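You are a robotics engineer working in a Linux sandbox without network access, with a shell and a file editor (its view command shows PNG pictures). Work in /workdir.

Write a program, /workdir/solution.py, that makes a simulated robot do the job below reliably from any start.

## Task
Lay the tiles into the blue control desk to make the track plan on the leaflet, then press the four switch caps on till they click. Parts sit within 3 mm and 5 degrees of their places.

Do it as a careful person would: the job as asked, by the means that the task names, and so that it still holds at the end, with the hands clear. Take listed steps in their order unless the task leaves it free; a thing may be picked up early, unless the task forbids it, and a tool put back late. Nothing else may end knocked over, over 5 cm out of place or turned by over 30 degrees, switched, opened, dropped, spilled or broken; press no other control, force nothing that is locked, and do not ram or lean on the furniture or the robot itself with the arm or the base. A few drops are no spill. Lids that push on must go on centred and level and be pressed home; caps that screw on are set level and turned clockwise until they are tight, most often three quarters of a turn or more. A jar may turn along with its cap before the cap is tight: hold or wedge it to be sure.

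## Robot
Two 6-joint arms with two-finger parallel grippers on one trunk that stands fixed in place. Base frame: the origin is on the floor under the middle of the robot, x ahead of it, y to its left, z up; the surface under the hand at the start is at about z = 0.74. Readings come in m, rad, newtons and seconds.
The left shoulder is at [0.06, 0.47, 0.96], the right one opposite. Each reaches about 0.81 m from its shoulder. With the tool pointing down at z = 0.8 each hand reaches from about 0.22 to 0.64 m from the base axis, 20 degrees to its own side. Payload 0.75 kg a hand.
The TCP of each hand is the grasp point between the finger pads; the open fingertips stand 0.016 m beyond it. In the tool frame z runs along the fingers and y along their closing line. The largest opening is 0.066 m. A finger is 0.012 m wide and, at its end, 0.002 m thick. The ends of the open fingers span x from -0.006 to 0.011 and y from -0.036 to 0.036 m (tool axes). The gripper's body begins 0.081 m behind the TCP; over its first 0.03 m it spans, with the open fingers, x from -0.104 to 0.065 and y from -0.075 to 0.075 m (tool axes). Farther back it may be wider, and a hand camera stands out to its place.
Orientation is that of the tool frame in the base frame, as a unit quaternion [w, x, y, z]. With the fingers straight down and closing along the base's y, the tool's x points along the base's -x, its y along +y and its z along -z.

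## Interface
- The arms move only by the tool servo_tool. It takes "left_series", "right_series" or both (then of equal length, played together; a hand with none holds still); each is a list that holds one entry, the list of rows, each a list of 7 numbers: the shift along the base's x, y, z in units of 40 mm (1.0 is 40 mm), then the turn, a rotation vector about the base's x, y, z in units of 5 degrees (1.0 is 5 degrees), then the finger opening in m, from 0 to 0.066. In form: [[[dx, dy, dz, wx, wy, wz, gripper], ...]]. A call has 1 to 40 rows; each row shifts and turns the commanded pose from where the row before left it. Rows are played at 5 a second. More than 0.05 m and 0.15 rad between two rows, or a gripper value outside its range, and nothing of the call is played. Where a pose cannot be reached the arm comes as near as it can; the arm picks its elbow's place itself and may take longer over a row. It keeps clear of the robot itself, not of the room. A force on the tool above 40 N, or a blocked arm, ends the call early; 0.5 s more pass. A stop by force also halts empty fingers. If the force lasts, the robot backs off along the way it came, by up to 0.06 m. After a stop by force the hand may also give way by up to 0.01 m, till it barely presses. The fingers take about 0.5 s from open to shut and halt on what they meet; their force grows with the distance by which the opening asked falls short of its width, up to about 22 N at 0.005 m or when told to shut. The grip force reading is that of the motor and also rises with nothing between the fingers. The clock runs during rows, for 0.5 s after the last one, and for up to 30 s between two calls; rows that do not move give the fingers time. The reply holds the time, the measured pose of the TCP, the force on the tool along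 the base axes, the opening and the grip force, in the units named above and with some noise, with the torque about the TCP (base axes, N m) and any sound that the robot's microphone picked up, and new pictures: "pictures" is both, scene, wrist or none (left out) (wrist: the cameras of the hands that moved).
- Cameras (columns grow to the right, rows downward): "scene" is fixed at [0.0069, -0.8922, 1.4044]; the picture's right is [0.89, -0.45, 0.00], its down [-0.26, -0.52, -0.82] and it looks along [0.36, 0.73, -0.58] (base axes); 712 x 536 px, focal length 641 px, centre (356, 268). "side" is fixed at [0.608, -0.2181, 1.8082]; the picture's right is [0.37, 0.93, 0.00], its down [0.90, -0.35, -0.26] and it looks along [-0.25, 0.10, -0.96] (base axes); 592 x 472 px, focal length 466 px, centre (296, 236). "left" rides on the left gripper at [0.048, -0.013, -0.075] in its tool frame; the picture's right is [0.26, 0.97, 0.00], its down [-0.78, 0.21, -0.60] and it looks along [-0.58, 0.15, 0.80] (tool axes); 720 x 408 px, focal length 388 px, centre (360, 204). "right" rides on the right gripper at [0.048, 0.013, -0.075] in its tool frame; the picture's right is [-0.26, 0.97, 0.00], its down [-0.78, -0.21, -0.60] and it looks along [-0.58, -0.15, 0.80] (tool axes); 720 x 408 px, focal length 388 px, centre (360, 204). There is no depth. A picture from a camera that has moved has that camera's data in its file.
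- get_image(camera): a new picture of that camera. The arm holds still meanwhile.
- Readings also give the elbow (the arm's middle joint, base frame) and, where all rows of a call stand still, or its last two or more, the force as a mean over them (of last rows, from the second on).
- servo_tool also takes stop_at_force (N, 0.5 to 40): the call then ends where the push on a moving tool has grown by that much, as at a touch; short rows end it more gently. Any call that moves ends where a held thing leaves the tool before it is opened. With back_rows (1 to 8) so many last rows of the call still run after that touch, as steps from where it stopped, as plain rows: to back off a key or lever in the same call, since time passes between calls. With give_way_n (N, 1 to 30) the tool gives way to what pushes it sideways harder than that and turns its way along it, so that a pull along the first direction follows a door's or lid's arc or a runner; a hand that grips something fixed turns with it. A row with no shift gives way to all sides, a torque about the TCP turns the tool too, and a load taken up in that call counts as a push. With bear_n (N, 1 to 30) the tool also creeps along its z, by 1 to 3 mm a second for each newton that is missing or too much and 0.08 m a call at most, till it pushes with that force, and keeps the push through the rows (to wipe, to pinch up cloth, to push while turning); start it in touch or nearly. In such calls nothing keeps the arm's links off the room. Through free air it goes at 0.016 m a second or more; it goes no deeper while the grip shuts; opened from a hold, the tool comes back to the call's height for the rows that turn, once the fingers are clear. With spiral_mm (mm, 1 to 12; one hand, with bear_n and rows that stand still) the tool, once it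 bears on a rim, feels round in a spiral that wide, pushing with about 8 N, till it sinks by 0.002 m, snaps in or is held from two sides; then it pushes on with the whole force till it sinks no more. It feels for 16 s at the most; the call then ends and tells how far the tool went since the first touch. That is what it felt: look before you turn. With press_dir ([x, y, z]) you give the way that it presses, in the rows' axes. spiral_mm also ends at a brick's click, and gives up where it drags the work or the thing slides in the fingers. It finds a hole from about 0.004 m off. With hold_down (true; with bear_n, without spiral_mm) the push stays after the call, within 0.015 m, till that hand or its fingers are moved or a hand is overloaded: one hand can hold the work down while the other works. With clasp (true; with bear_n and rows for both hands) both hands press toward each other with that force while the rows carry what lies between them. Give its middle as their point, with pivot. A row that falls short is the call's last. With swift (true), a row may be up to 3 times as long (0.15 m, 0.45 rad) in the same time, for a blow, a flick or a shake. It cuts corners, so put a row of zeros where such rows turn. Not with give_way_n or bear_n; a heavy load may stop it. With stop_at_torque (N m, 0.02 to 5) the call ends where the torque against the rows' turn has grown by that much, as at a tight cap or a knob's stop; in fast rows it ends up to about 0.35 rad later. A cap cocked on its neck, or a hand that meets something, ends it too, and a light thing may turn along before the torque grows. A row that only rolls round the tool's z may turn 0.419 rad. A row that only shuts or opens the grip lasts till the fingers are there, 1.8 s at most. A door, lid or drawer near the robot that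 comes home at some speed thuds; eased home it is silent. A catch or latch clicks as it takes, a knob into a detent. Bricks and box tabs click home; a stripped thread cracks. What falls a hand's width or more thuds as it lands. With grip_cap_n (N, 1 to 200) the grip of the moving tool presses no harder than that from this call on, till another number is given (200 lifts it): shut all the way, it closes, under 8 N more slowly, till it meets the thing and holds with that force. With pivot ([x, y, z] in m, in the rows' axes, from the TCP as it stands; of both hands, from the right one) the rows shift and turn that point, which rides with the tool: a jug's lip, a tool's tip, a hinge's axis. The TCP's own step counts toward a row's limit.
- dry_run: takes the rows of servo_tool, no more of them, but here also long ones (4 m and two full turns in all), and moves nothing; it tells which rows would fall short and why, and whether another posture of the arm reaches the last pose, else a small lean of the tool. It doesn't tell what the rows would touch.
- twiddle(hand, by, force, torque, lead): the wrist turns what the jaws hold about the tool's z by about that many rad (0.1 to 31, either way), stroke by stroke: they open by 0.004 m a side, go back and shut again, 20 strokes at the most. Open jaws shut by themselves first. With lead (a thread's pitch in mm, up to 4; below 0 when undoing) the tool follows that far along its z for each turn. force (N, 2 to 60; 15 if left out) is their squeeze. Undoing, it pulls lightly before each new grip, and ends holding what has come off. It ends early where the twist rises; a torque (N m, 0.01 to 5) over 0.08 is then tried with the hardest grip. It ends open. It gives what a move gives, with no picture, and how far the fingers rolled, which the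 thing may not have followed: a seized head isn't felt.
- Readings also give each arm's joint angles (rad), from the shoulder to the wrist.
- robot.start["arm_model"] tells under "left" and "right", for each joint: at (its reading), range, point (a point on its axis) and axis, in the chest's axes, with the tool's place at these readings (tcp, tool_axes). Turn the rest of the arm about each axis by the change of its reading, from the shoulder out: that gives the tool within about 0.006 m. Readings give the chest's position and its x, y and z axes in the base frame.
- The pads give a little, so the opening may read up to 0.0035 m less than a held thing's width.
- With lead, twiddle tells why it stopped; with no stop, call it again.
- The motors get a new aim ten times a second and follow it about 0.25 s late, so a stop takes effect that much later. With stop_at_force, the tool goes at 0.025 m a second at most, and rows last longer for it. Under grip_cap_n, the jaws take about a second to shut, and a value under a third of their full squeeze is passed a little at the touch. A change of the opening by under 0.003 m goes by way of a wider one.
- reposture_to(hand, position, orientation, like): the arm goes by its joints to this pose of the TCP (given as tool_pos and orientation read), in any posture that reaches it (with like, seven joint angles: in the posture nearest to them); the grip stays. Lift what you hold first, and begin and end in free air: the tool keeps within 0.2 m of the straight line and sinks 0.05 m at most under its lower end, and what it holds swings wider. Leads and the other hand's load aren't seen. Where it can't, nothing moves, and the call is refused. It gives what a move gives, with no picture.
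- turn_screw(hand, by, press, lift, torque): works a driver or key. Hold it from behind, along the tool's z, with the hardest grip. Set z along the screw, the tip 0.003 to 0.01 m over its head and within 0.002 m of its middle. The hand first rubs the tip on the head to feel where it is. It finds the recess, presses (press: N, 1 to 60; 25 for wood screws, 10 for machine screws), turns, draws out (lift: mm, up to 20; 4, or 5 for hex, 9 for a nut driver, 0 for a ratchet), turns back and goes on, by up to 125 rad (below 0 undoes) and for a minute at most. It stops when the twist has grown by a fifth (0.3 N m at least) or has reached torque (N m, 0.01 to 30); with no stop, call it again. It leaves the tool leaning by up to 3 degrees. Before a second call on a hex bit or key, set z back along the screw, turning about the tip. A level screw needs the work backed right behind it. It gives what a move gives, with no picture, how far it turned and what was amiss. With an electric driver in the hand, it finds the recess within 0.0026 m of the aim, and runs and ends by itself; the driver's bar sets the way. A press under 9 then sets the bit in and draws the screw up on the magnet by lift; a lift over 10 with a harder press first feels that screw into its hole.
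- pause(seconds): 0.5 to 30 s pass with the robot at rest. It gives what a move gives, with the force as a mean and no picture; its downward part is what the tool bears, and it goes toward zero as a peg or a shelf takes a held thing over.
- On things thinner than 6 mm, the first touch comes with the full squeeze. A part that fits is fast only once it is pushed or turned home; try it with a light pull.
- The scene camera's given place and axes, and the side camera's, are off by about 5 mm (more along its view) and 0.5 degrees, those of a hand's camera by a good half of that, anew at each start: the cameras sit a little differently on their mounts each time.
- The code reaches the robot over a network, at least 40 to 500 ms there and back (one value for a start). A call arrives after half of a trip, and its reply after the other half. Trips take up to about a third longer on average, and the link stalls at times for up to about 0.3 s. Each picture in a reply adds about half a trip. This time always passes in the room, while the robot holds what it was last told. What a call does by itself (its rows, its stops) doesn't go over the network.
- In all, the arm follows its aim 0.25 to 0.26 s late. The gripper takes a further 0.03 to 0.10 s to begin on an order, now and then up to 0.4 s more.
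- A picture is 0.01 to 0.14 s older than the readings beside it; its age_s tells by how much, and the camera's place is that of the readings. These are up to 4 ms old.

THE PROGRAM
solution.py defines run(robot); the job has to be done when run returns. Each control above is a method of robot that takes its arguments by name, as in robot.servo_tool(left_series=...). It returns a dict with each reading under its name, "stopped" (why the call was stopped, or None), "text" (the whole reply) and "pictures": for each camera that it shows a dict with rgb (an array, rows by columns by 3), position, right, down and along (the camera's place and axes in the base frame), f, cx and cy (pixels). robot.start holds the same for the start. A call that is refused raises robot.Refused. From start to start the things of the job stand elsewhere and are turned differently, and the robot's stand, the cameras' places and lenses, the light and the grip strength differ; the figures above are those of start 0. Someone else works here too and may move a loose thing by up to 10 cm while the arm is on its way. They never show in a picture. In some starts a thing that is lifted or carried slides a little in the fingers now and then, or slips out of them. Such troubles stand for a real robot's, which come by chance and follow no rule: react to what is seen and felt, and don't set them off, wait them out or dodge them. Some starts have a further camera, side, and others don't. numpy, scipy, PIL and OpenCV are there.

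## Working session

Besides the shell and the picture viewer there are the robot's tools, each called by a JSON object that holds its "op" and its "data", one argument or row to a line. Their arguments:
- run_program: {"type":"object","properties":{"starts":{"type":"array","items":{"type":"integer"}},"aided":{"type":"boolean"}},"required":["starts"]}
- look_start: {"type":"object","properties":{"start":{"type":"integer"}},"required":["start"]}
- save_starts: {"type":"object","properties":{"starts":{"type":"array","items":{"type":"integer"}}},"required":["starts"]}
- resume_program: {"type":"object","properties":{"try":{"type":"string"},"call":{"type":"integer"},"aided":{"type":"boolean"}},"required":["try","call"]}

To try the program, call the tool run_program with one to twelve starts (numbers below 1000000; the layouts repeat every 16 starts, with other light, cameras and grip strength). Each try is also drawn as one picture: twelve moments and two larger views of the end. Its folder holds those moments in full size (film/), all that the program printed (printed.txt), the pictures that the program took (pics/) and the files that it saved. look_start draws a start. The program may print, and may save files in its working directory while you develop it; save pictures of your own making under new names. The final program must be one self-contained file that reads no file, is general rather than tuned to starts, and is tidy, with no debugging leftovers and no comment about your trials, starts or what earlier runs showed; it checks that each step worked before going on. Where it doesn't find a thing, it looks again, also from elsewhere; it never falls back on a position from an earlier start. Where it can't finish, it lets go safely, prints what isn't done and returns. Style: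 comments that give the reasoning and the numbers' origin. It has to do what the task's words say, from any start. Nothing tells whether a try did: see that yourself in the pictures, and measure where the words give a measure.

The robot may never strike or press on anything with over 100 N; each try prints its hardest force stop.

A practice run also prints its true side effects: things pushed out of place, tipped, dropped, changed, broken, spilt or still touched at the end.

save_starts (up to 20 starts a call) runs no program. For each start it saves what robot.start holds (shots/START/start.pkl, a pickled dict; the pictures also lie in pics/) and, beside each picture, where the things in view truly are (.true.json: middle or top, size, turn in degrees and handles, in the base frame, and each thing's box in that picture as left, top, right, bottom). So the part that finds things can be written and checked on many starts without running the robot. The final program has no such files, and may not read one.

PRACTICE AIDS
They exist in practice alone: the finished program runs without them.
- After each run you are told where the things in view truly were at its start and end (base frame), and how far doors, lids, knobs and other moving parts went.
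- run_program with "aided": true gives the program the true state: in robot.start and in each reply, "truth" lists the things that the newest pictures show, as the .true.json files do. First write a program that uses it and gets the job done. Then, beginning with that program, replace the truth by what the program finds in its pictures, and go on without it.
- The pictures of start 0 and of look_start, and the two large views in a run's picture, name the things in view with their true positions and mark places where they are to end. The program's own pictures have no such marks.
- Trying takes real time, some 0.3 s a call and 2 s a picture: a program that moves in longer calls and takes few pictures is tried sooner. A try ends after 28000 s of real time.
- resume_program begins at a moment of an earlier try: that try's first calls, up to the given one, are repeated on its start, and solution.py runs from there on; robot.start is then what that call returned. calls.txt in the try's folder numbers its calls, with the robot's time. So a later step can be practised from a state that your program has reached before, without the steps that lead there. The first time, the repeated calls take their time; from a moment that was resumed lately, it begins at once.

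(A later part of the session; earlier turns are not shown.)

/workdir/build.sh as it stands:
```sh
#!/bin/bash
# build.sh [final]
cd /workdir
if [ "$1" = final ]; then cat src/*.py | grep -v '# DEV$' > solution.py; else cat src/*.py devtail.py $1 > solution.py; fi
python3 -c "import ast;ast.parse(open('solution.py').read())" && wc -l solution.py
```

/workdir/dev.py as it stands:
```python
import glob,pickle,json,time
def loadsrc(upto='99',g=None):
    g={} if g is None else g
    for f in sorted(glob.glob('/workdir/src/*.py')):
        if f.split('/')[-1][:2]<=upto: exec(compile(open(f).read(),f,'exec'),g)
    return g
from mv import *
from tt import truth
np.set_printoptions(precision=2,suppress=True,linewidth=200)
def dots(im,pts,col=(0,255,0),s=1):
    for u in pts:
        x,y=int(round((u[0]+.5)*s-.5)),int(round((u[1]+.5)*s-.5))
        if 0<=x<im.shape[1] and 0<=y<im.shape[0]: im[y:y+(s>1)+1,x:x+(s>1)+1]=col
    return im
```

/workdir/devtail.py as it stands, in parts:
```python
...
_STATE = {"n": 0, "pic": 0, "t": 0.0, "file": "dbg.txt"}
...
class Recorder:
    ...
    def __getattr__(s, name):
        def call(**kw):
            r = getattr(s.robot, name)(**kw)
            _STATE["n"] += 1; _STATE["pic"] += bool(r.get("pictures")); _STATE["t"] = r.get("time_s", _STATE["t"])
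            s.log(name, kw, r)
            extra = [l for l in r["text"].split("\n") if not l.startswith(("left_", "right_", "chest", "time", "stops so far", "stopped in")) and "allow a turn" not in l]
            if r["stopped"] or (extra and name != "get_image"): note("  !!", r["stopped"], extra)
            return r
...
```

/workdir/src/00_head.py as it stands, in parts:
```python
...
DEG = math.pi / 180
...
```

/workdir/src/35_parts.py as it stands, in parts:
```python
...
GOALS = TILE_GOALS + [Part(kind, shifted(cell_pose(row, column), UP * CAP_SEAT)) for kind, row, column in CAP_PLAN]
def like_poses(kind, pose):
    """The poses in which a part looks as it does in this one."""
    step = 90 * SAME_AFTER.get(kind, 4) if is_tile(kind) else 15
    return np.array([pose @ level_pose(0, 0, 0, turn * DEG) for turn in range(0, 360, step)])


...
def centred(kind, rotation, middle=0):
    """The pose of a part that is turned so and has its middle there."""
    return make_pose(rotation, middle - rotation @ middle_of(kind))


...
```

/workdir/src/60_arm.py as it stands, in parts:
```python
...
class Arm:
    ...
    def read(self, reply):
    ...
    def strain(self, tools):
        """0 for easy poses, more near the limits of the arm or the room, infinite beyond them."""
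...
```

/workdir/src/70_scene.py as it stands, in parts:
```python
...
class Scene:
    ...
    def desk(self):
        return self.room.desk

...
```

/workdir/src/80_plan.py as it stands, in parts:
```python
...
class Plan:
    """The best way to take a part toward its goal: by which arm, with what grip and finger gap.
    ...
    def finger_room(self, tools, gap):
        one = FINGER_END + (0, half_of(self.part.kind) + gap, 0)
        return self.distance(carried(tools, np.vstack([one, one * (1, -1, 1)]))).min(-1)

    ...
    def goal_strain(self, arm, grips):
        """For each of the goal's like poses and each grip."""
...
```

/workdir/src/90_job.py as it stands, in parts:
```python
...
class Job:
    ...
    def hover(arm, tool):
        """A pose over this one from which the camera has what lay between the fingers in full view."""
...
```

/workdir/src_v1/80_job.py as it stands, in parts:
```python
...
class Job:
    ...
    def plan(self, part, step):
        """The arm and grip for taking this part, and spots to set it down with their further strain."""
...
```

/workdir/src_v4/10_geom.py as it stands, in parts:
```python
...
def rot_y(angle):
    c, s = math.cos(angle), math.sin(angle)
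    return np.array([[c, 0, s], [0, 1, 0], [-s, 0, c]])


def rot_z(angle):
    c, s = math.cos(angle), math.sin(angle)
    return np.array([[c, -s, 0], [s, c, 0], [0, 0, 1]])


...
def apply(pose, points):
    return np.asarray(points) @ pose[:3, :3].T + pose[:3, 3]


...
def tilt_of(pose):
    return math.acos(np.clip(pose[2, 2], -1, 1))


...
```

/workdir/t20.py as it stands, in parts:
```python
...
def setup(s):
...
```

```bash
cd /workdir && cat src/70_scene.py
```

```text
# ---------------------------------------------------------------- knowing where things are

class Stuck(Exception):
    """The job cannot go on."""


GAZE = np.array([-0.46, 0.0, 0.89])     # in the tool's frame: from the camera out between the fingertips
TABLE_GRID = np.array([(x, y, TABLE_Z + TILE_HEIGHT - DESK_TOP)     # in the desk's frame
                       for x in np.arange(-0.5, 0.56, 0.02) for y in np.arange(-0.24, 0.33, 0.02)])


def gazing_at(target, distance, yaw, tilt):
    """The tool's pose whose camera has the target between the fingers, about that far off."""
    rotation = tool_rotation(yaw, tilt)
    return make_pose(rotation, target - rotation @ GAZE * (distance - 0.09))


def shows_well(view, camera, points):
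    """At which points a whole tile would show, near and steeply enough, from this camera pose."""
    room = cv2.distanceTransform(view.clear, cv2.DIST_L2, 3)
    seen, rays = apply(invert(camera), points), camera[:3, 3] - points
    distance = np.linalg.norm(rays, axis=1)
    return ((sample(room, view.project(seen)[None])[0] * seen[:, 2] / view.focal > 1.5 * TILE_HALF)
            & (distance < 0.42) & (rays[:, 2] > 0.7 * distance))


def stands_on_table(part):
    return tilt_of(part.pose) < 5 * DEG and part.pose[2, 3] < TABLE_Z + height_of(part.kind) + 7 * MM


def corners_of(kind):
    """Points just outside a part's top."""
    return np.c_[square(half_of(kind) + 2 * MM), np.zeros(4)]


def unhidden(view, edges, pose, parts):
    """Those edges of a thing at this pose that none of the parts hides."""
    for part in parts:
        edges = edges[~behind(view.camera[:3, 3], apply(pose, edges[:, :3]), part.pose @ level_pose(0, 0, -1.5 * MM),
                              half_of(part.kind) + 2 * MM, height_of(part.kind))]
    return edges


class Scene:
    """The arms, the desk and the parts, as the hand cameras have seen them."""

    def __init__(self, robot):
        self.calibration = Calibration(robot.start, {hand: Chain(robot.start, hand) for hand in HANDS})
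        self.room = Room()
        self.arms = [Arm(robot, hand, self.calibration, self.room) for hand in reversed(HANDS)]
        self.active = None
        self.loose = []         # parts with their poses in the base frame
        self.fitted = []        # parts with their poses in the desk's frame
        self.open_views = {}    # for each arm a view with its fingers wide open
        self.guesses = []       # the poses that have been taken for tumbled parts
        self.random = np.random.default_rng(0)

    @property
    def desk(self):
        return self.room.desk

    @property
    def clicks(self):
        return sum(arm.clicks for arm in self.arms)

    def undone(self):
        return [goal for goal in GOALS if goal not in self.fitted]

    def lacks(self, kind):
        """Whether fewer loose parts of this kind are known than are still needed."""
        return sum(part.kind == kind for part in self.loose) < sum(goal.kind == kind for goal in self.undone())

    def all_parts(self):
        return self.loose + [Part(part.kind, self.desk @ part.pose) for part in self.fitted]

    @staticmethod
    def parking(arm):
        """High before the arm's own shoulder and a little outward, beyond the other arm's reach."""
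        turn = rot_z(math.copysign(15 * DEG, arm.chain.shoulder[1]))
        return make_pose(turn @ DOWN, arm.chain.shoulder + turn @ (0.26, 0, 0.05))

    def use(self, arm):
        """Only one arm is over the table at a time."""
        if self.active not in (None, arm):
            self.active.travel(self.parking(self.active))
        self.active = arm

    def look_from(self, arm, tool):
        self.use(arm)
        with contextlib.suppress(Halted):
            arm.travel(tool)
        return arm.look()

    def calibrate(self):
        for arm in self.arms:
            arm.opening = WIDE_OPEN
            arm.go_directly(self.parking(arm))
            self.sight_fingers(arm, arm.look())
        self.discover_desk()
        views = []
        for arm in sorted(self.arms, key=lambda arm: arm is not self.active):
            views += self.calibrate_arm(arm)
            side = -np.sign(arm.chain.shoulder[1])
            tools = self.gazes(arm, apply(self.desk, (side * LEAFLET[0] / 2, 0.17, 0)))
            if len(tools):
                views.append(self.look_from(arm, tools[abs(arm.angles_for(tools)[:, [3, 5]]).sum(1).argmin()]))
        for view in views:
            next(arm for arm in self.arms if arm.hand == view.hand).place_view(view)
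        self.room.find_leaflet(views)
        for view in views:
            self.notice(view)

    def gazes(self, arm, target):
        """Poses for looking at a target that are safe for an arm which is some centimetres off."""
        tools = np.array([gazing_at(target, distance, yaw * DEG, tilt * DEG) for distance in (0.24, 0.3, 0.36)
                          for yaw in range(0, 360, 20) for tilt in range(-20, 51, 10)])
        return tools[(arm.strain(tools) < 0.3) & (self.room.clearance(tools) > 0.04) & (tools[:, 2, 3] > CRUISE_Z)]

    def sight_fingers(self, arm, view):
        view.uncover()
        fit = search_fit(view, finger_edges(view.opening), invert(self.calibration.mount(arm.hand)),
                         spread_of(3, 3, 0.3, 0.3), radii=(20, 10, 4, 2))
        note("fingers", arm.hand, "%.2f" % fit.quality)  # DEV
        if fit.quality > 0.75:
            self.calibration.add(view, fit, of_desk=False)
            self.open_views[arm] = view
        arm.place_view(view)

    def discover_desk(self):
        """Look down on the table from the height at which the hands start, till the desk shows."""
        right, left = self.arms
        for arm, x, y in ((right, 0.35, -0.12), (right, 0.35, -0.3), (right, 0.3, -0.02), (right, 0.3, -0.5),
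                          (left, 0.35, 0.05), (left, 0.35, 0.25)):
            if self.active not in (None, arm):
                self.active.go_directly(self.parking(self.active))
            self.active = arm
            arm.go_directly(make_pose(tool_rotation(0, 5 * DEG), (x, y, TABLE_Z + 0.29)))
            view = arm.look()
            fit = self.fit_empty_desk(view, (0.15, 0.75, y - 0.35, y + 0.35))
            note("discover", "%.2f %.2f %.2f" % (fit.quality, fit.visible, front_share(view, view.camera @ fit.pose)), to_vector(view.camera @ fit.pose))  # DEV
            if fit.quality > 0.82 and fit.visible > 0.5 and front_share(view, view.camera @ fit.pose) > 0.75:
                self.calibration.expect_desk(view.camera @ fit.pose)
                self.calibrate_by(view, fit)
                return
        raise Stuck("the control desk was not found")

    def fit_empty_desk(self, view, area):
        """Its edges match nearly as well half a turn round, so the yellow strip decides."""
        pose = view.camera @ self.match_desk(view, find_desk(view, area, np.arange(0, 360, 4) * DEG)).pose
        pose = max(pose, pose @ level_pose(0, 0, 0, math.pi), key=lambda pose: front_share(view, pose))
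        return Fit(view, DESK_EDGES, invert(view.camera) @ pose, spread_of(4, 12, 3, 2), (4, 3, 2, 2))

    def calibrate_by(self, view, fit):
        self.calibration.add(view, fit, of_desk=True)
        self.room.desk = self.room.anchor = self.calibration.desk

    def fit_desk(self, view, guess, spread, held=None, tries=4):
        """Fit what shows of the desk, and of the prints that lie in it, near this pose."""
        edges = np.vstack([DESK_EDGES] + [moved_edges(part.pose, PRINT_EDGES[part.kind])
                                          for part in self.fitted if is_tile(part.kind)])
        parts = [Part(part.kind, guess @ part.pose) for part in self.fitted] + self.loose + ([held] if held else [])
        return search_fit(view, unhidden(view, edges, guess, parts), invert(view.camera) @ guess, spread, tries=tries)

    def match_desk(self, view, rough, held=None):
        """The pockets also match one place along, so those places are tried too."""
        fits = [self.fit_desk(view, rough @ level_pose(x * PITCH, y * PITCH, 0), spread_of(4, 12, 3, 2), held)
                for x, y in ((0, 0), (1, 0), (-1, 0), (0, 1), (0, -1))]
        return max(fits, key=lambda fit: fit.quality * min(fit.visible, 0.4))

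    def seek_desk(self, view, held=None):
        """Fit the desk in a view of all of it, even if it isn't quite where it is expected."""
        fit = self.fit_desk(view, self.desk, spread_of(4, 4, 1, 1), held)
        if fit.quality < 0.8:
            x, y = self.desk[:2, 3]
            yaws = yaw_of(self.desk) + np.arange(-45, 46, 3) * DEG
            other = self.match_desk(view, find_desk(view, (x - 0.25, x + 0.25, y - 0.25, y + 0.25), yaws), held)
            return max(fit, other, key=lambda fit: fit.quality)
        return fit

    def calibrate_arm(self, arm):
        """Look at the desk from five postures that differ as much as they can."""
        tools, views = self.gazes(arm, self.desk[:3, 3]), []
        postures = arm.angles_for(tools) * (3, 2, 2, 1, 1.5, 0.7)
        novelty, sightings = 100 + tools[:, 2, 3], 0
        for _ in range(min(10, len(tools))):
            choice = novelty.argmax()
            novelty = np.minimum(novelty, np.linalg.norm(postures - postures[choice], axis=1))
            view = self.look_from(arm, tools[choice])
            views.append(view)
            if sightings == 0 or arm not in self.open_views:
                self.sight_fingers(arm, view)
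            fit = self.seek_desk(view)
            note("calib", arm.hand, "%.2f %.2f" % (fit.quality, fit.visible), show(invert(self.desk) @ view.camera @ fit.pose))  # DEV
            if fit.quality > 0.8 and front_share(view, view.camera @ fit.pose) > 0.6:
                self.calibrate_by(view, fit)
                sightings += 1
            if sightings >= 5 and arm in self.open_views:
                note("values", self.calibration.values * 1000)  # DEV
                return views
        raise Stuck(f"the {arm.hand} hand's camera could not be calibrated")

    def track_desk(self, view, held=None):
        """Take the desk's pose from this very view, which cancels what the calibration misses.

        Tells whether the desk showed about where it had been.
        """
        fit = self.fit_desk(view, self.desk, spread_of(3, 0.7, 0.25, 1), held, tries=12)
        note("  desk", "%.2f" % fit.quality, fit.count, show(invert(self.desk) @ view.camera @ fit.pose), "anchor", show(invert(self.room.anchor) @ view.camera @ fit.pose))  # DEV
        found = fit.quality > 0.65 and fit.count > 40
        if found:
            self.room.desk = view.camera @ fit.pose
        return found

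    def survey_desk(self, arm, goals, held=None):
        """Give views of the whole desk, each from a new side that shows most of these goals.

        held is a part with its pose in the tool's frame.
        """
        tools = self.gazes(arm, self.desk[:3, 3])
        cameras, sample_view = tools @ self.calibration.mount(arm.hand), self.open_views[arm]
        eyes = cameras[:, :3, 3] - self.desk[:3, 3]
        costs = (np.linalg.norm(eyes[:, :2], axis=1) + np.linalg.norm(eyes, axis=1)
                 + 0.03 * abs(arm.angles_for(tools) - arm.q).sum(1))
        for _ in range(min(5, len(tools))):
            if not goals:
                return
            corners = np.vstack([apply(self.desk @ goal.pose, corners_of(goal.kind)) for goal in goals])
            shown = [sample_view.shows(sample_view.project(apply(invert(camera), corners))).mean() for camera in cameras]
            choice = np.argmin(costs - 0.6 * np.array(shown))
            costs[np.linalg.norm(eyes - eyes[choice], axis=1) < 0.05] += 1
            view = self.look_from(arm, tools[choice])
            carried_part = held and Part(held.kind, arm.tool @ held.pose)
            fit = self.seek_desk(view, carried_part)
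            note("  survey", "%.2f" % fit.quality, fit.count, show(invert(self.desk) @ view.camera @ fit.pose))  # DEV
            if fit.quality > 0.7:
                seen = view.camera @ fit.pose
                self.room.desk = level_pose(*seen[:2, 3], self.room.anchor[2, 3], yaw_of(seen))
                self.track_desk(view, carried_part)
                yield view

    def review_desk(self, goals):
        """See anew which of these goals are met.  What counts as fitted is given up after three misses."""
        self.active.opening = WIDE_OPEN
        open_goals, misses = list(goals), []
        for view in self.survey_desk(self.active, open_goals):
            for goal in list(open_goals):
                place = self.desk @ goal.pose
                if not view.shows(view.pixels_of(apply(place, corners_of(goal.kind)))).all():
                    continue
                pose = self.measure(view, goal.kind, place, spread_of(1, 0.15, 0.5, 1))
                if pose is not None and lies_at(goal.kind, pose, place):
                    open_goals.remove(goal)
                    self.loose = [part for part in self.loose if apart(part.pose, pose) > 5 * MM or part.kind != goal.kind]
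                    if goal not in self.fitted and is_tile(goal.kind):
                        self.fitted.append(goal)
                    elif goal not in self.fitted:
                        self.loose.append(Part(goal.kind, pose))        # only a click tells that a cap is home
                    continue
                misses.append(goal)
                note("AMISS", goal.kind, goal in self.fitted)  # DEV
                if misses.count(goal) == 3:
                    self.fitted.remove(goal)
                if goal not in self.fitted:
                    open_goals.remove(goal)

    def measure(self, view, kind, pose, spread):
        """The part's pose if it shows near this one."""
        clear = view.clear.copy()
        if is_tile(kind):
            self.cover_switches(view, pose)
            others = [part for part in self.all_parts() if np.linalg.norm((part.pose - pose)[:3, 3]) > 12 * MM]
            edges = unhidden(view, outline(view, kind, pose), pose, others)
            fit = search_fit(view, edges, invert(view.camera) @ pose, spread, enough=0.9, tries=30)
        elif tilt_of(pose) < 8 * DEG:
            # The disc is crisp where the glossy sides are not, but it tells little of the tilt.
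            spread = np.minimum(spread, spread_of(FAR, FAR, 1.5, 0.1))
            fit = search_fit(view, CAP_EDGES, invert(view.camera) @ pose, spread, enough=0.9, tries=30)
        else:
            fit = self.fit_turned(view, kind, pose, self.random.normal(size=(72, 3)) * spread[:3])
        found = confirm(view, kind, fit)
        view.clear = clear
        note("  measure", kind, "%.2f %.2f" % (fit.quality, fit.visible), None if found is None else "ok", np.round(LAST[1:], 3).tolist(), show(invert(pose) @ view.camera @ fit.pose))  # DEV
        return found

    def fit_roughly(self, view, kind, pose):
        """Fit a part whose outline, as the first guess has it, may be a good deal off."""
        for spread, radii in ((spread_of(8, 8, 10, 6), (7, 4, 3)), (spread_of(4, 4, 4, 3), (3, 2, 2))):
            resting = None if is_tile(kind) else self.resting_cap(view, kind, pose)
            if resting is not None:
                pose, spread = resting, spread_of(8, 0.2, 0.3, 20)
            level = level_pose(*apply(pose, middle_of(kind)))
            fit = Fit(view, moved_edges(invert(level) @ pose, outline(view, kind, pose)),
                      invert(view.camera) @ level, spread, radii)
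            fit.pose = fit.pose @ invert(level) @ pose
            pose = view.camera @ fit.pose
            if fit.quality < 0.4:
                break
        return fit

    def fit_turned(self, view, kind, pose, shifts):
        """The best of fits that begin turned all round: a cap's ends and sides are easily taken for each other."""
        middles, step = apply(pose, middle_of(kind)) + shifts, 2 * math.pi / len(shifts)
        starts = [centred(kind, rot_z(i * step) @ pose[:3, :3], middle) for i, middle in enumerate(middles)]
        return max((self.fit_roughly(view, kind, start) for start in starts), key=lambda fit: fit.merit)

    def resting_cap(self, view, kind, pose):
        """A cap's outline tells little of its tilt and distance, but it rests flat on table, desk or tiles.

        None if it seems to be in the air or to hang on a pin.
        """
        eye, middle = view.camera[:3, 3], apply(pose, middle_of(kind))
        local = apply(invert(self.desk), middle)[:2]
        on_desk, on_tiles = all(abs(local) < DESK_HALF), all(abs(local) < (2 * PITCH, 1.5 * PITCH))
        turns = round(tilt_of(pose) / (90 * DEG))
        height = (DESK_TOP if on_desk else TABLE_Z) + TILE_SEAT * on_tiles + (CAP_RADIUS if turns == 1 else CAP_HEIGHT / 2)
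        stretch = (height - eye[2]) / (middle[2] - eye[2])
        if stretch > 1.2 or any(np.linalg.norm(local - pin[:2, 3]) < CAP_RADIUS for pin in PINS):
            return None
        heading = rot_z(math.atan2(pose[1, 2], pose[0, 2]))
        return centred(kind, heading @ rot_y(turns * 90 * DEG - tilt_of(pose)) @ heading.T @ pose[:3, :3],
                       eye + (middle - eye) * stretch)

    def cover_switches(self, view, tile):
        """Leave out of the view the pins and caps that stand higher than this tile's top."""
        posts = [(pin, 3.5 * MM) for pin in PINS] + [(part.pose, CAP_RADIUS) for part in self.fitted
                                                     if not is_tile(part.kind)]
        for pose, radius in posts:
            top = self.desk @ pose
            if top[2, 3] > tile[2, 3]:
                points = [(x, y, z) for x, y in disc(radius) for z in (0, tile[2, 3] - top[2, 3])]
                seen = apply(invert(view.camera) @ top, points)
                view.cover(seen[cv2.convexHull(np.float32(view.project(seen)), returnPoints=False)[:, 0]], 2)

    def notice(self, view):
        """Bring the list of loose parts up to date with what this view shows."""
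        grid = apply(self.desk, TABLE_GRID)
        shown = grid[view.shows(view.pixels_of(grid)) & (np.linalg.norm(grid - view.camera[:3, 3], axis=1) < 0.45)]
        if len(shown) == 0:
            return
        (x0, y0, _), (x1, y1, _) = shown.min(0) - 0.03, shown.max(0) + 0.03
        found = []
        for part in itertools.chain(find_tiles(view, (x0, x1, y0, y1)), find_caps(view, (x0, x1, y0, y1))):
            if (self.room.in_sight(view.camera[:3, 3], part.pose[None, :3, 3])[0]
                    and self.room.desk_distance(part.pose[:3, 3] - UP) > 0
                    and all(apart(part.pose, other.pose) > half_of(other.kind) for other in found)):
                found.append(part)
        self.loose = [part for part in self.loose
                      if not (stands_on_table(part) and shows_well(view, view.camera, part.pose[None, :3, 3])[0])
                      and all(apart(part.pose, other.pose) > 20 * MM for other in found)] + found
        note("notice", [(p.kind, (p.pose[:2, 3] * 1000).round().tolist()) for p in found], len(self.loose))  # DEV

    def could_lie(self, kind, pose):
        """Whether a part here would neither float nor reach deep into anything else."""
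        core = apply(pose, np.c_[square(0.6 * half_of(kind)), np.zeros(4)] + middle_of(kind))
        over_desk = self.room.desk_distance(pose[:3, 3] - UP) < half_of(kind)
        room = np.min([core[:, 2] - TABLE_Z, self.room.desk_distance(core + UP * POCKET_DEPTH),
                       self.room.furniture_distance(core)] + [part_distance(part, core) for part in self.all_parts()])
        return room > 2 * MM and core[:, 2].min() < (DESK_TOP if over_desk else TABLE_Z) + 2 * TILE_HEIGHT

    def tumbled(self, view, kind, points):
        """Scores and poses of what may be a further part of this kind, lying in any way near these points."""
        for x, y in np.unique(np.round(points[:, :2], 1), axis=0):
            for rough in find_tumbled(view, kind, np.array([x, y, TABLE_Z + TILE_HEIGHT])):
                fit = self.fit_roughly(view, kind, rough)
                if fit.quality > 0.5 and not is_tile(kind):
                    fit = self.fit_turned(view, kind, view.camera @ fit.pose, np.zeros((4, 3)))
                if fit.quality > 0.55 and fit.visible > 0.75 and self.could_lie(kind, view.camera @ fit.pose):
                    pose = confirm(view, kind, fit)
                    if pose is not None:
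                        # A print adds trust; a place that has been tried before loses some.
                        trust = kind != "blank" and top_shows(invert(fit.pose)[:3, 3])
                        trust -= sum(apart(pose, old) < 15 * MM for old in self.guesses)
                        yield fit.quality + 0.08 * trust, pose

    def search(self, centre, width):
        """Look over the table round a place, always where least has been seen.  Gives each view and what it shows."""
        grid = apply(self.desk, TABLE_GRID)
        grid = grid[self.room.furniture_distance(grid) > CAP_RADIUS]
        grid[self.room.desk_distance(grid) < MM, 2] = self.desk[2, 3] + TILE_SEAT
        interest = 1 / (1 + (np.linalg.norm(grid[:, :2] - centre[:2, 3], axis=1) / width) ** 4)
        viewpoints = self.viewpoints(grid)
        for _ in range(16):
            gains = [interest[shown].sum() * (2 if arm is self.active else 1) for arm, _, shown in viewpoints]
            arm, tool, shown = viewpoints.pop(int(np.argmax(gains)))
            arm.opening = WIDE_OPEN
            view = self.look_from(arm, tool)
            self.notice(view)
            yield view, grid[shown]
            interest[shown] *= 0.05

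    def find_all(self):
        views = self.search(self.desk, 0.35)
        while any(self.lacks(goal.kind) for goal in GOALS) and next(views, None):
            pass

    def find_missing(self, kind, near):
        """A part that is not where it was last seen may have been moved, or have fallen, even into its place."""
        if self.lacks(kind) and (near is None or self.room.desk_distance(near[:3, 3] - UP) < PITCH):
            self.review_desk([goal for goal in self.undone() if goal.kind == kind])
        if not self.lacks(kind):
            return
        candidates = [(0, None)]
        for count, (view, points) in enumerate(self.search(self.desk, 0.35) if near is None else self.search(near, 0.08)):
            if not self.lacks(kind):
                return
            # Other things can look somewhat like a tumbled part, so a doubtful one has to wait for more views.
            candidates += self.tumbled(view, kind, points)
            score, pose = max(candidates, key=lambda candidate: candidate[0])
            note("TUMBLED", kind, "%.2f" % score, None if pose is None else show(pose))  # DEV
            if score > 0.95 - 0.025 * count:
                self.guesses.append(pose)
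                self.loose.append(Part(kind, pose))
                return

    def viewpoints(self, grid):
        """Easy poses for looking at the table, each with the points of the grid that it shows."""
        random = self.random
        tools = np.array([gazing_at(target, random.uniform(0.26, 0.36), random.uniform(-math.pi, math.pi),
                                    random.uniform(0, 35) * DEG) for target in random.choice(grid, 1000)])
        viewpoints = []
        for arm in self.arms:
            for tool in tools[(arm.strain(tools) < 0.1) & (tools[:, 2, 3] > CRUISE_Z)][:200]:
                camera = tool @ self.calibration.mount(arm.hand)
                shown = np.flatnonzero(shows_well(self.open_views[arm], camera, grid))
                viewpoints.append((arm, tool, shown[self.room.in_sight(camera[:3, 3], grid[shown])]))
        return viewpoints
```

```bash
cd /workdir && cat src/90_job.py; cat x21.py; cat t20.py; cat t56.py
```

```text
# ---------------------------------------------------------------- doing the job

def bottom_of(kind):
    return -UP * height_of(kind)


class Job:
    def __init__(self, robot):
        self.scene = Scene(robot)

    @staticmethod
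    def hover(arm, tool):
        """A pose over this one from which the camera has what lay between the fingers in full view."""
        upright = to_vector(invert(tool) @ make_pose(tool_rotation(yaw_of(tool @ make_pose(DOWN)), 0), tool[:3, 3]))
        tools = []
        for turned in (tool @ from_vector(upright * share) for share in (0, 0.5, 1)):
            ways = [turned[:3, :3] @ (GAZE * share + UP * (1 - share)) for share in (0.8, 0.5, 0.25, 0)] + [UP]
            tools += [shifted(turned, way / way[2] * 44 * MM) for way in ways if abs(way[2]) > 0.6]
        tools = np.array(tools)
        # How far the part would show toward the picture's top edge, which lies at about 0.5.
        seen = np.array([apply(invert(pose @ arm.calibration.mount(arm.hand)), apply(tool, TIP / 2)) for pose in tools])
        off_centre = np.maximum(-seen[:, 1] / seen[:, 2] - 0.22, 0)
        return tools[(np.minimum(arm.strain(tools), 99) + 15 * off_centre).round().argmin()]

    def approach(self, plan):
        """Look at the part from close by; tell whether it lies where the plan has it."""
        scene, arm, part = self.scene, plan.arm, plan.part
        arm.opening = WIDE_OPEN
        view = scene.look_from(arm, self.hover(arm, part.pose @ plan.grip))
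        tilt = 0.5 + min(tilt_of(part.pose) / DEG, 10) / 2
        pose = scene.measure(view, part.kind, part.pose, spread_of(5, 3, tilt, 3))
        if pose is None and plan.rough:
            return True
        if pose is None:
            scene.loose.remove(part)
            scene.notice(view)
            return False
        expected, part.pose = part.pose, pose
        return lies_at(part.kind, pose, expected, 10 * MM, 7 * DEG)

    def measure_held(self, plan, view, held):
        """The part's pose in the tool's frame: it may have slid down, or less often turned."""
        arm, kind = plan.arm, plan.part.kind
        if plan.rough or not top_shows(apply(invert(arm.tool @ held), view.camera[:3, 3])):
            return held         # it will only be set on the table, and for that the grip as planned will do
        for spread in (spread_of(1.5, 4, 1.5, 1), spread_of(4, 4, 10, 12)):
            pose = self.scene.measure(view, kind, arm.tool @ held, spread)
            if pose is not None:
                return invert(arm.tool) @ pose
        return None

    def pick(self, plan):
        """Grip the part; give its pose in the tool's frame, or None if it isn't held."""
        arm, part = plan.arm, plan.part
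        tool, opening = part.pose @ plan.grip, 2 * (half_of(part.kind) + plan.gap)
        arm.opening = opening
        arm.move(shifted(tool, UP * 5 * MM + arm.slope(18 * MM)))
        if arm.lower(TIP, apply(tool, TIP), plumb=5 * MM, step=7 * MM) < 2.5 * MM:
            arm.set_fingers(0)
            note("  width %.1f" % (arm.width * 1000), show(invert(tool) @ arm.tool))  # DEV
            if plan.is_held():
                held = self.measure_held(plan, arm.look(), invert(plan.grip))
                if held is not None:
                    self.scene.loose.remove(part)
                    return held
            arm.set_fingers(opening)
        arm.rise(30 * MM)
        return None

    def carry(self, plan, held):
        """Take the held part to its goal or to a spot on the way there; give where it was put."""
        scene, arm, goal, kind = self.scene, plan.arm, plan.goal, plan.part.kind
        likes = like_poses(kind, goal.pose)
        pinned = any(apart(pin, goal.pose) < MM for pin in PINS)
        # How high over its seat the part is when its underside meets the pin or the pocket's mouth.
        mouth = PIN_HEIGHT * pinned + height_of(kind) - goal.pose[2, 3]
        for attempt in itertools.count():
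            grip = invert(held)
            strains = np.r_[np.minimum(plan.goal_strain(arm, grip[None])[:, 0], 200) + 300 * (attempt >= 7),
                            np.minimum(plan.strain(arm, plan.spots @ grip), 100) + np.minimum(plan.onward, 50)]
            choice = strains.argmin()
            home = choice < len(likes)
            note("carry", kind, "choice", choice, len(likes), "%.2f" % strains[choice])  # DEV
            place = scene.desk @ likes[choice] if home else plan.spots[choice - len(likes)]
            plumb = mouth if home else TILE_HALF * plan.rough
            above = shifted(place @ grip, UP * plumb)
            if apart(arm.tool, above) > 15 * MM or turn_between(arm.tool, above) > 15 * DEG:
                arm.travel(at_cruise(shifted(above, UP * 40 * MM)))
            arm.move(shifted(above, arm.slope(28 * MM)))
            view = arm.look()
            if not plan.is_held():
                raise Halted(f"the {kind} has slipped out")
            measured = self.measure_held(plan, view, held)
            if measured is not None:
                before, held = held, measured
                if attempt < 10 and not lies_at(kind, held, before, 4 * MM, 5 * DEG):
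                    continue
            if home:
                if not scene.track_desk(view, Part(kind, arm.tool @ held)):
                    next(scene.survey_desk(arm, [goal], Part(kind, held)), None)
                    continue
                place = scene.desk @ likes[choice]
            arm.move(shifted(place @ invert(held), UP * plumb + arm.slope(15 * MM)))
            if not home:
                arm.lower(apply(held, bottom_of(kind)), apply(place, bottom_of(kind)) - UP * 6 * MM, plumb=0, step=4 * MM)
                return arm.tool @ held
            if self.insert(plan, held, place, mouth):
                return place
            arm.rise((place @ invert(held))[2, 3] + mouth + 35 * MM - arm.tool[2, 3])

    @staticmethod
    def insert(plan, held, place, mouth):
        """Lower the held part till pocket or pin guide it well; tell whether it went that deep."""
        arm, kind = plan.arm, plan.part.kind
        # The fingers need room to open.  A cap is let go before it meets its catch.
        short = max(plan.shortfall((place @ invert(held))[None])[0], 1 * MM if is_tile(kind) else 2.5 * MM)
        point, target = apply(held, bottom_of(kind)), apply(place, bottom_of(kind)) + UP * short
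        height = arm.lower(point, target, plumb=mouth - short, step=4.5 * MM)
        note("  lowered: short %.1f left %.1f" % (short * 1000, height * 1000), show(invert(place) @ arm.tool @ held))  # DEV
        # A tile that halts with the chamfer of its foot in the pocket slides home by its own weight.
        deep = height < 2 * MM or is_tile(kind) and short + height < GUIDED + 2 * MM
        return deep and np.linalg.norm((apply(arm.tool, point) - target)[:2]) < 3 * MM

    def press_on(self, plan, clicks):
        """Press on a part's top with the shut fingertips: a tile lightly, a cap till the count of clicks has risen."""
        arm, top, rotation = plan.arm, plan.part.pose[:3, 3], plan.arm.tool[:3, :3]
        tip = TIP - (np.clip(rotation[2, 0] * 20, -3, 3) * MM, 0, 0)        # toward its lower corner
        arm.opening = 0
        for height in (28 * MM, 16 * MM):
            arm.move(make_pose(rotation, top - rotation @ tip + arm.slope(height)))
        touched = arm.lower(tip, top - UP * 7 * MM, plumb=8 * MM, step=4 * MM) > 1.5 * MM
        # A cap clicks at about 10 N, but only if it is pressed in its middle.
        for force in (6,) if is_tile(plan.part.kind) else (7, 11, 15, 19, 23):
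            off = apply(arm.tool, tip) - top
            note("  PRESS", force, off * 1000, "load %.1f" % arm.load(tip))  # DEV
            if not touched or math.hypot(*off[:2]) > 3.5 * MM or off[2] < -7 * MM:
                break
            arm.press(tip, force)
            if force > 10 and self.scene.clicks > clicks:
                break
        arm.relax()

    def check(self, arm, goal, place, clicked):
        """Step back and see where the part has come to lie."""
        scene, kind = self.scene, goal.kind
        hover = self.hover(arm, arm.tool)
        arm.rise(28 * MM)
        arm.opening = WIDE_OPEN
        arm.move(hover)
        view = arm.look()
        seat = scene.desk @ goal.pose
        if apart(place, seat) < PITCH / 2:
            if not scene.track_desk(view, Part(kind, place)):
                view = next(scene.survey_desk(arm, [goal]), view)
            seat = scene.desk @ goal.pose
            place = make_pose(place[:3, :3], seat[:3, 3])
        for height, spread in ((0, spread_of(2, 3, 3, 2)), (5 * MM, spread_of(3, 5, 8, 5))):
            pose = scene.measure(view, kind, shifted(place, UP * height), spread)
            if pose is not None:
                if lies_at(kind, pose, seat) and (is_tile(kind) or clicked):
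                    scene.fitted.append(goal)
                else:
                    scene.loose.append(Part(kind, pose))
                return

    def withdraw(self, arm):
        """Set down whatever the hand still holds, open it and raise it."""
        if arm.opening == 0 and arm.width > 5 * MM:
            arm.lower(TIP, np.r_[apply(arm.tool, TIP)[:2], TABLE_Z], plumb=FAR, step=5 * MM)
        arm.relax()
        arm.set_fingers(min(arm.width + 2 * RELEASE_GAP, WIDE_OPEN))
        arm.rise(35 * MM)

    def plan_for(self, goal, near, attempt):
        """Find a part for this goal and a way to take it; None if there is none, or no need."""
        scene = self.scene
        scene.find_missing(goal.kind, near)
        parts = [part for part in scene.loose if part.kind == goal.kind]
        parts = [part for part in parts if scene.room.desk_distance(part.pose[:3, 3] - UP) < TILE_HALF] or parts
        blocked = any(apart(part.pose, scene.desk @ goal.pose) < half_of(part.kind) + half_of(goal.kind) - 3 * MM
                      for part in scene.loose if part not in parts)
        if goal in scene.fitted or blocked:
            return None
        # What has failed more than once is tried in another way.
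        random = functools.partial(scene.random.uniform, 0, max(attempt - 3, 0))
        plans = [Plan(scene, part, goal, False, random) for part in parts]
        plans += [Plan(scene, part, goal, True, random) for part in parts
                  if is_tile(part.kind) and math.sin(tilt_of(part.pose)) > 0.25]
        plan = min(plans, key=lambda plan: plan.total + 2 * random(), default=None)
        if plan is None or plan.total < math.inf:
            return plan
        scene.loose = [part for part in scene.loose if part not in parts]       # it may have been seen wrongly
        return None

    def fit(self, goal):
        """Bring one part to its goal, in as many goes as that takes."""
        scene, kind, last_seen, presses = self.scene, goal.kind, None, 0
        clicks = scene.clicks
        for attempt in range(16):
            if goal in scene.fitted:
                return
            note("== step", kind, attempt)  # DEV
            plan = self.plan_for(goal, last_seen, attempt)
            if plan is None:
                return
            arm, part, last_seen = plan.arm, plan.part, plan.part.pose
            try:
                if not self.approach(plan):
                    continue
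                seat = scene.desk @ goal.pose
                if presses < 2 and apart(part.pose, seat) < 4 * MM and lies_at(kind, part.pose, seat, 12 * MM, 12 * DEG):
                    presses += 1
                    self.press_on(plan, clicks)
                    scene.loose.remove(part)
                else:
                    held = self.pick(plan)
                    if held is None:
                        continue
                    last_seen, presses = self.carry(plan, held), 0
                    arm.relax()
                    arm.set_fingers(min(max(arm.width, 2 * half_of(kind)) + 2 * RELEASE_GAP, WIDE_OPEN))
                self.check(arm, goal, last_seen, presses and scene.clicks > clicks)
            except Halted:
                note("HALTED", arm.width, arm.tool[:3, 3] * 1000)  # DEV
                last_seen = arm.tool
                with contextlib.suppress(Halted):
                    self.withdraw(arm)

    def complete(self, goals):
        """Fit these goals and look them all over; a part that was in a tight spot may be free by then."""
        for _ in range(3):
            for goal in goals:
                self.fit(goal)
            if set(goals) <= set(self.scene.fitted):
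                self.scene.review_desk(goals)
            if set(goals) <= set(self.scene.fitted):
                return
        raise Stuck("a part could not be found, reached or fitted")

    def do(self):
        self.scene.calibrate()
        self.scene.find_all()
        self.complete(TILE_GOALS)
        self.complete(GOALS)


def run(robot):
    job = Job(robot)
    try:
        job.do()
        print("The tiles are laid and the four caps have clicked on.")
    except (Stuck, Halted) as trouble:
        print(f"Stopped: {trouble}.  Not done: {', '.join(goal.kind for goal in job.scene.undone())}.")
        with contextlib.suppress(Halted):
            job.withdraw(job.scene.active or job.scene.arms[0])
    with contextlib.suppress(Halted):
        job.scene.use(None)

_carry = Job.carry
_DROPPED = []
def carry(self, plan, held):
    scene, arm, goal = self.scene, plan.arm, plan.goal
    if not hasattr(self, "rnd"):
        st = arm.robot.start
        self.rnd = np.random.default_rng(int(abs(st["right_tool_pos"][0]) * 1e4) + int(abs(st["left_tool_pos"][1]) * 1e4))
    rnd = self.rnd
    if goal not in _DROPPED:
        _DROPPED.append(goal)
        if rnd.random() < (0.45 if is_tile(goal.kind) else 0.7):
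            up = at_cruise(arm.tool); share = rnd.uniform(0, 1)
            for _ in range(20):
                tool = up.copy(); tool[:2, 3] += share * ((scene.desk @ goal.pose)[:2, 3] - up[:2, 3])
                if arm.strain(tool) < 2: break
                share *= .8
            arm.travel(tool)
            step = rnd.uniform(-1, 1, 2) * 0.2
            rows = [[*(-2 * step), 0, 0, 0, 0, 0]] + [[*step, 0, 0, 0, 0, w] for w in (0, .066, .066)] + [[*(-step), 0, 0, 0, 0, .066]]
            arm.read(arm.robot.servo_tool(**{arm.hand + "_series": [rows]}))
            arm.set_fingers(0)
            note("DROP", goal.kind, tool[:3, 3] * 1000)
            raise Halted("injected")
    return _carry(self, plan, held)
Job.carry = carry
from dev import *
import sys
exec(open('solution.py').read());_STATE['file']='/tmp/plan.txt'
np.set_printoptions(precision=2)
DD=pickle.load(open('v/desks2.pkl','rb'))
class R: pass
def setup(s):
    r=R();r.start=pickle.load(open(f'shots/{s}/start.pkl','rb'));job=Job(r);sc=job.scene
    sc.room.desk=sc.room.anchor=DD[s][0]
    vs=[]
    for c,cam in zip(('scene','side'),DD[s][1]):
        v=View(r.start['pictures'][c]);v.camera=cam;vs.append(v)
    sc.room.find_leaflet(vs)
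    sc.loose=[Part(t['name'].replace(' tile','').replace('switch ',''),level_pose(*t['centre'][:2],t['foot_top_z'][1],t['yaw']*DEG)) for t in truth(s)]
    return job,sc
if __name__=='__main__':
  for s in map(int,sys.argv[1:]) if sys.argv[1:] else range(16):
    job,sc=setup(s); t0=time.time(); out=[]
    for goal in sc.undone():
        plans=[Plan(sc,p,goal,False,np.zeros) for p in sc.loose if p.kind==goal.kind]
        plan=min(plans,key=lambda p:p.total)
        tool=plan.part.pose@plan.grip
        st=plan.strain(plan.arm,tool[None])[0]
        out.append('%.1f'%plan.total)
        if st>1 or plan.total>7 or plan.gap<.005:
            print('   ',goal.kind,plan.part.pose[:2,3],apply(invert(sc.desk),plan.part.pose[:3,3])[:2],'yaw %.0f'%wrap(yaw_of(plan.part.pose)/DEG,90),'total %.1f take %.1f'%(plan.total,st),plan.arm.hand,'tilt %.0f'%(math.asin(tool[2,0])/DEG),'clear %.0f'%(sc.room.clearance(tool)*1000),'finger %.1f'%(plan.finger_room(tool,plan.gap)*1000),plan.gap,plan.arm.angles_for(tool))
        sc.loose.remove(plan.part);sc.fitted.append(goal)
    print(s,'easel',sc.room.easel[:2,3]*1000,' '.join(out),'%.0fs'%(time.time()-t0))
from t20 import *
rnd=np.random.default_rng(int(sys.argv[1]))
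for s in rnd.permutation(16)[:8]:
    job,sc=setup(s); k=rnd.integers(0,12) if rnd.random()<.4 else rnd.integers(12,16)
    for goal in GOALS[:k]: sc.loose.remove(next(p for p in sc.loose if p.kind==goal.kind)); sc.fitted.append(goal)
    goal=GOALS[k]; part=next(p for p in sc.loose if p.kind==goal.kind); kind=part.kind
    tilt=180 if is_tile(kind) else rnd.choice([90,180])
    part.pose=centred(kind,rot_z(rnd.uniform(0,7))@rot_y(tilt*DEG),np.r_[part.pose[:2,3],TABLE_Z+(.01 if tilt==90 else height_of(kind)/2)])
    out=[]
    for it in range(5):
        t0=time.time(); plan=Plan(sc,part,goal,False,np.zeros); arm=plan.arm; grip=plan.grip; likes=like_poses(kind,goal.pose)
        strains=np.r_[np.minimum(plan.goal_strain(arm, grip[None])[:, 0], 200),np.minimum(plan.strain(arm, plan.spots @ grip), 100) + np.minimum(plan.onward, 50)]
        c=strains.argmin(); place=sc.desk@likes[c] if c<len(likes) else plan.spots[c-len(likes)]
        out.append('[%s %.1f: %.0f>%.0f tool %.0f>%.0f %.0fs]'%(arm.hand[0],plan.total,tilt_of(part.pose)/DEG,tilt_of(place)/DEG,math.asin((part.pose@grip)[2,0])/DEG,math.asin((place@grip)[2,0])/DEG,time.time()-t0))
        if c<len(likes) or not np.isfinite(plan.total): break
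        if is_tile(kind) and tilt_of(place)>.5:
            r=Rotation.align_vectors([UP],[place[:3,2]])[0].as_matrix(); place=make_pose(r@place[:3,:3],np.r_[place[:2,3],TABLE_Z+TILE_HEIGHT])
        part.pose=place
    print(s,kind,*out)
```

```bash
cd /workdir && export OMP_NUM_THREADS=1 OPENBLAS_NUM_THREADS=1 && ./build.sh && (timeout 560 python3 t20.py 0 1 2 3 4 5 6 7 > /tmp/a.txt 2>&1 & timeout 560 python3 t20.py 8 9 10 11 12 13 14 15 > /tmp/b.txt 2>&1; wait); cut -c1-200 /tmp/a.txt /tmp/b.txt
```

```text
2083 solution.py
0 easel [ 15.   144.71] 0.2 3.2 0.2 4.2 0.2 2.4 2.5 1.5 0.2 1.8 4.5 1.5 0.1 0.1 0.1 1.8 10s
1 easel [ 10.   144.29] 0.3 2.3 0.2 5.4 1.1 1.5 4.0 1.7 0.5 1.7 5.0 1.5 0.1 0.1 0.9 0.6 9s
    blank [ 0.64 -0.34] [0.29 0.2 ] yaw -14 total 1.3 take 1.0 right tilt 10 clear 15 finger 9.0 0.0085 [0.15 1.07 0.81 0.17 1.2  1.91]
2 easel [  2. 152.] 1.2 2.1 0.2 4.4 0.3 1.5 3.2 1.5 1.3 1.6 2.1 1.5 0.1 0.1 0.9 0.5 9s
3 easel [  1. 152.] 3.2 0.7 0.5 3.2 0.2 1.5 1.5 3.2 1.9 1.9 1.6 1.5 0.2 0.1 1.1 0.6 8s
4 easel [ 26.97 144.68] 0.5 2.8 0.2 4.1 0.2 1.5 3.1 1.6 0.8 1.5 1.7 1.5 0.1 0.1 1.4 0.9 10s
    blank [ 0.68 -0.44] [0.33 0.19] yaw 16 total 1.8 take 1.1 right tilt 20 clear 10 finger 9.0 0.0085 [0.02 0.94 1.11 0.13 0.76 2.8 ]
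    curve [0.41 0.12] [-0.23 -0.08] yaw -24 total 4.2 take 1.0 right tilt 35 clear 143 finger 14.5 0.0085 [1.01 1.06 0.94 0.15 0.54 2.9 ]
5 easel [-19.   128.27] 1.4 3.6 0.4 3.2 0.6 1.5 4.9 1.5 1.8 4.2 1.5 1.5 0.1 0.1 2.6 3.2 10s
    black cap [ 0.6  -0.05] [-0.01  0.12] yaw 22 total 6.0 take 3.5 right tilt -35 clear 29 finger 4.5 0.0085 [ 0.72  1.14  0.79 -0.32  0.65  0.53]
6 easel [  0.  153.5] 6.2 5.2 0.9 3.3 1.0 1.7 4.5 1.5 0.8 2.0 4.5 1.5 0.2 2.9 6.0 2.8 11s
7 easel [ 24.93 116.42] 1.5 1.1 2.3 4.7 2.8 1.5 4.1 1.5 2.0 1.5 1.6 1.5 0.1 0.1 0.1 0.3 20s
    blank [ 0.71 -0.4 ] [0.24 0.23] yaw 4 total 7.8 take 2.2 right tilt 25 clear 6 finger 5.3 0.0085 [0.03 1.07 0.87 0.35 0.84 2.76]
8 easel [-24.99 125.98] 0.5 5.3 0.3 4.5 0.3 1.5 1.5 1.5 7.8 1.9 1.6 1.5 0.1 0.1 4.0 2.0 17s
9 easel [  1.  153.5] 0.2 0.4 0.2 3.2 1.7 1.5 4.5 1.5 0.2 1.5 2.5 1.5 0.1 0.4 1.4 1.2 10s
10 easel [ 62.   137.43] 0.5 3.2 0.2 4.0 0.2 1.5 5.2 1.5 0.2 2.3 1.6 1.5 0.1 1.4 1.8 3.2 10s
    buffer stop [ 0.26 -0.26] [ 0.16 -0.18] yaw 11 total 1.9 take 1.4 right tilt 10 clear 7 finger 9.0 0.0085 [ 0.91  0.35  2.26 -0.22  0.65 -0.67]
11 easel [ 18.  156.5] 1.9 3.4 0.2 3.2 0.2 1.5 5.1 1.5 0.2 2.3 2.0 1.5 0.2 0.4 4.6 1.2 10s
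    green cap [0.55 0.02] [-0.03  0.12] yaw -29 total 3.4 take 2.0 left tilt -25 clear 24 finger 3.9 0.0085 [-0.77  1.12  0.76  0.15  0.84 -0.34]
12 easel [  2. 152.] 3.9 0.7 0.5 3.2 1.6 1.8 6.2 3.1 2.0 1.5 1.6 1.5 0.1 0.1 0.1 3.4 11s
13 easel [ -6.   150.46] 0.5 0.7 0.2 3.8 1.5 1.5 5.0 2.0 0.8 1.8 1.7 1.5 0.1 0.3 0.9 0.9 9s
14 easel [ -1. 155.] 5.9 4.9 0.7 3.5 1.0 1.7 4.5 1.5 0.8 2.0 3.5 1.5 0.2 0.4 3.5 2.8 11s
    green cap [0.68 0.16] [-0.26  0.25] yaw -42 total 5.4 take 1.1 left tilt 45 clear 28 finger 4.5 0.0085 [-0.39  1.07  1.04 -0.73  0.36 -2.2 ]
15 easel [  3.   147.54] 0.5 3.3 0.2 2.5 1.8 1.5 4.1 1.6 1.1 1.5 4.5 1.6 0.1 0.2 3.2 5.4 10s
```

```bash
cd /workdir && export OMP_NUM_THREADS=1 OPENBLAS_NUM_THREADS=1 && cat > t59.py <<'EOF'
from t20 import *
rnd=np.random.default_rng(int(sys.argv[1]))
for s in rnd.permutation(16)[:8]:
    job,sc=setup(s); k=rnd.integers(0,12)
    for goal in GOALS[:k]: sc.loose.remove(next(p for p in sc.loose if p.kind==goal.kind)); sc.fitted.append(goal)
    goal=GOALS[k]; part=next(p for p in sc.loose if p.kind==goal.kind); kind=part.kind
    tilt=rnd.uniform(25,150)
    loc=np.array([rnd.uniform(-.1,.1),-.083-.025,-.002]) if rnd.random()<.5 else np.array([rnd.uniform(-.09,.09),rnd.uniform(-.06,.06),.03])
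    part.pose=centred(kind,rot_z(rnd.uniform(0,7))@rot_y(tilt*DEG)@rot_z(rnd.uniform(0,7)),apply(sc.desk,loc))
    out=[]
    for rough in (False,True):
        t0=time.time(); plan=Plan(sc,part,goal,rough,np.zeros); arm=plan.arm; grip=plan.grip; likes=like_poses(kind,goal.pose)
        strains=np.r_[np.minimum(plan.goal_strain(arm, grip[None])[:, 0], 200),np.minimum(plan.strain(arm, plan.spots @ grip), 100) + np.minimum(plan.onward, 50)]
        c=strains.argmin(); place=sc.desk@likes[c] if c<len(likes) else plan.spots[c-len(likes)]
        out.append('[%s %.1f: %.0f>%.0f tool %.0f>%.0f room %.1f %.0fs]'%(arm.hand[0],plan.total,tilt_of(part.pose)/DEG,tilt_of(place)/DEG,math.asin((part.pose@grip)[2,0])/DEG,math.asin((place@grip)[2,0])/DEG,plan.finger_room(part.pose@grip,plan.gap)*1000,time.time()-t0))
        h=job.hover(arm,part.pose@grip)
    print(s,kind,*out)
EOF
(timeout 560 python3 t56.py 0 > /tmp/a.txt 2>&1 & timeout 560 python3 t59.py 1 > /tmp/b.txt 2>&1; wait); cut -c1-200 /tmp/a.txt /tmp/b.txt
```

```text
2 curve [l 9.9: 180>80 tool 40>-60 2s] [r 1.5: 0>0 tool 5>5 1s]
11 black cap [r 12.3: 90>90 tool 0>0 1s] [r 3.9: 90>0 tool -40>50 1s]
3 black cap [r 9.5: 90>90 tool 0>0 1s] [r 4.0: 90>0 tool -40>50 1s]
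10 black cap [r 12.2: 180>90 tool 40>-50 1s] [l 4.1: 90>0 tool -40>50 1s]
0 mirrored points [r 10.3: 180>80 tool 40>-60 2s] [r 1.5: 0>0 tool 5>5 1s]
4 black cap [r 12.7: 180>90 tool 40>-50 1s] [l 4.0: 90>0 tool -40>50 1s]
7 black cap [r 11.2: 90>90 tool -0>-0 1s] [r 3.9: 90>0 tool -40>50 1s]
5 green cap [l 11.2: 180>90 tool 40>-50 1s] [r 4.2: 90>0 tool -40>50 1s]
1 points [r 1.8: 28>0 tool -19>5 room 19.4 0s] [r 8.1: 28>28 tool -0>-0 room 6.7 1s]
12 platform [l 5.2: 42>0 tool -7>30 room 3.0 1s] [l 8.1: 42>42 tool -0>-0 room 3.9 1s]
7 points [r 3.9: 60>0 tool 27>-30 room 6.8 2s] [r 8.1: 60>60 tool -0>-0 room 5.0 1s]
10 engine shed [r 13.5: 60>0 tool -21>25 room 4.6 2s] [r 8.1: 60>60 tool -0>-0 room 4.0 1s]
14 points [r 21.8: 103>80 tool -13>-40 room 0.0 2s] [r 8.3: 103>103 tool -15>-15 room 5.7 1s]
4 straight [r 1.6: 33>0 tool -25>5 room 13.4 1s] [r 9.1: 33>33 tool 30>30 room 3.4 1s]
5 points [r 5.2: 89>0 tool 49>-40 room 3.8 2s] [r 8.1: 89>89 tool 0>0 room 4.7 1s]
8 curve [r 5.8: 49>0 tool -13>35 room 10.4 1s] [r 8.1: 49>49 tool 0>0 room 4.6 1s]
```

```bash
cd /workdir && python3 - <<'EOF'
s=open('devtail.py').read()
s=s.replace("""        def call(**kw):
""","""        def call(**kw):
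            if _STATE["n"] > _STATE.get("max", 1400): raise RuntimeError("dev guard")
""")
open('devtail.py','w').write(s)
EOF
cp -r src src_v5; ./build.sh
```

```text
2084 solution.py
```

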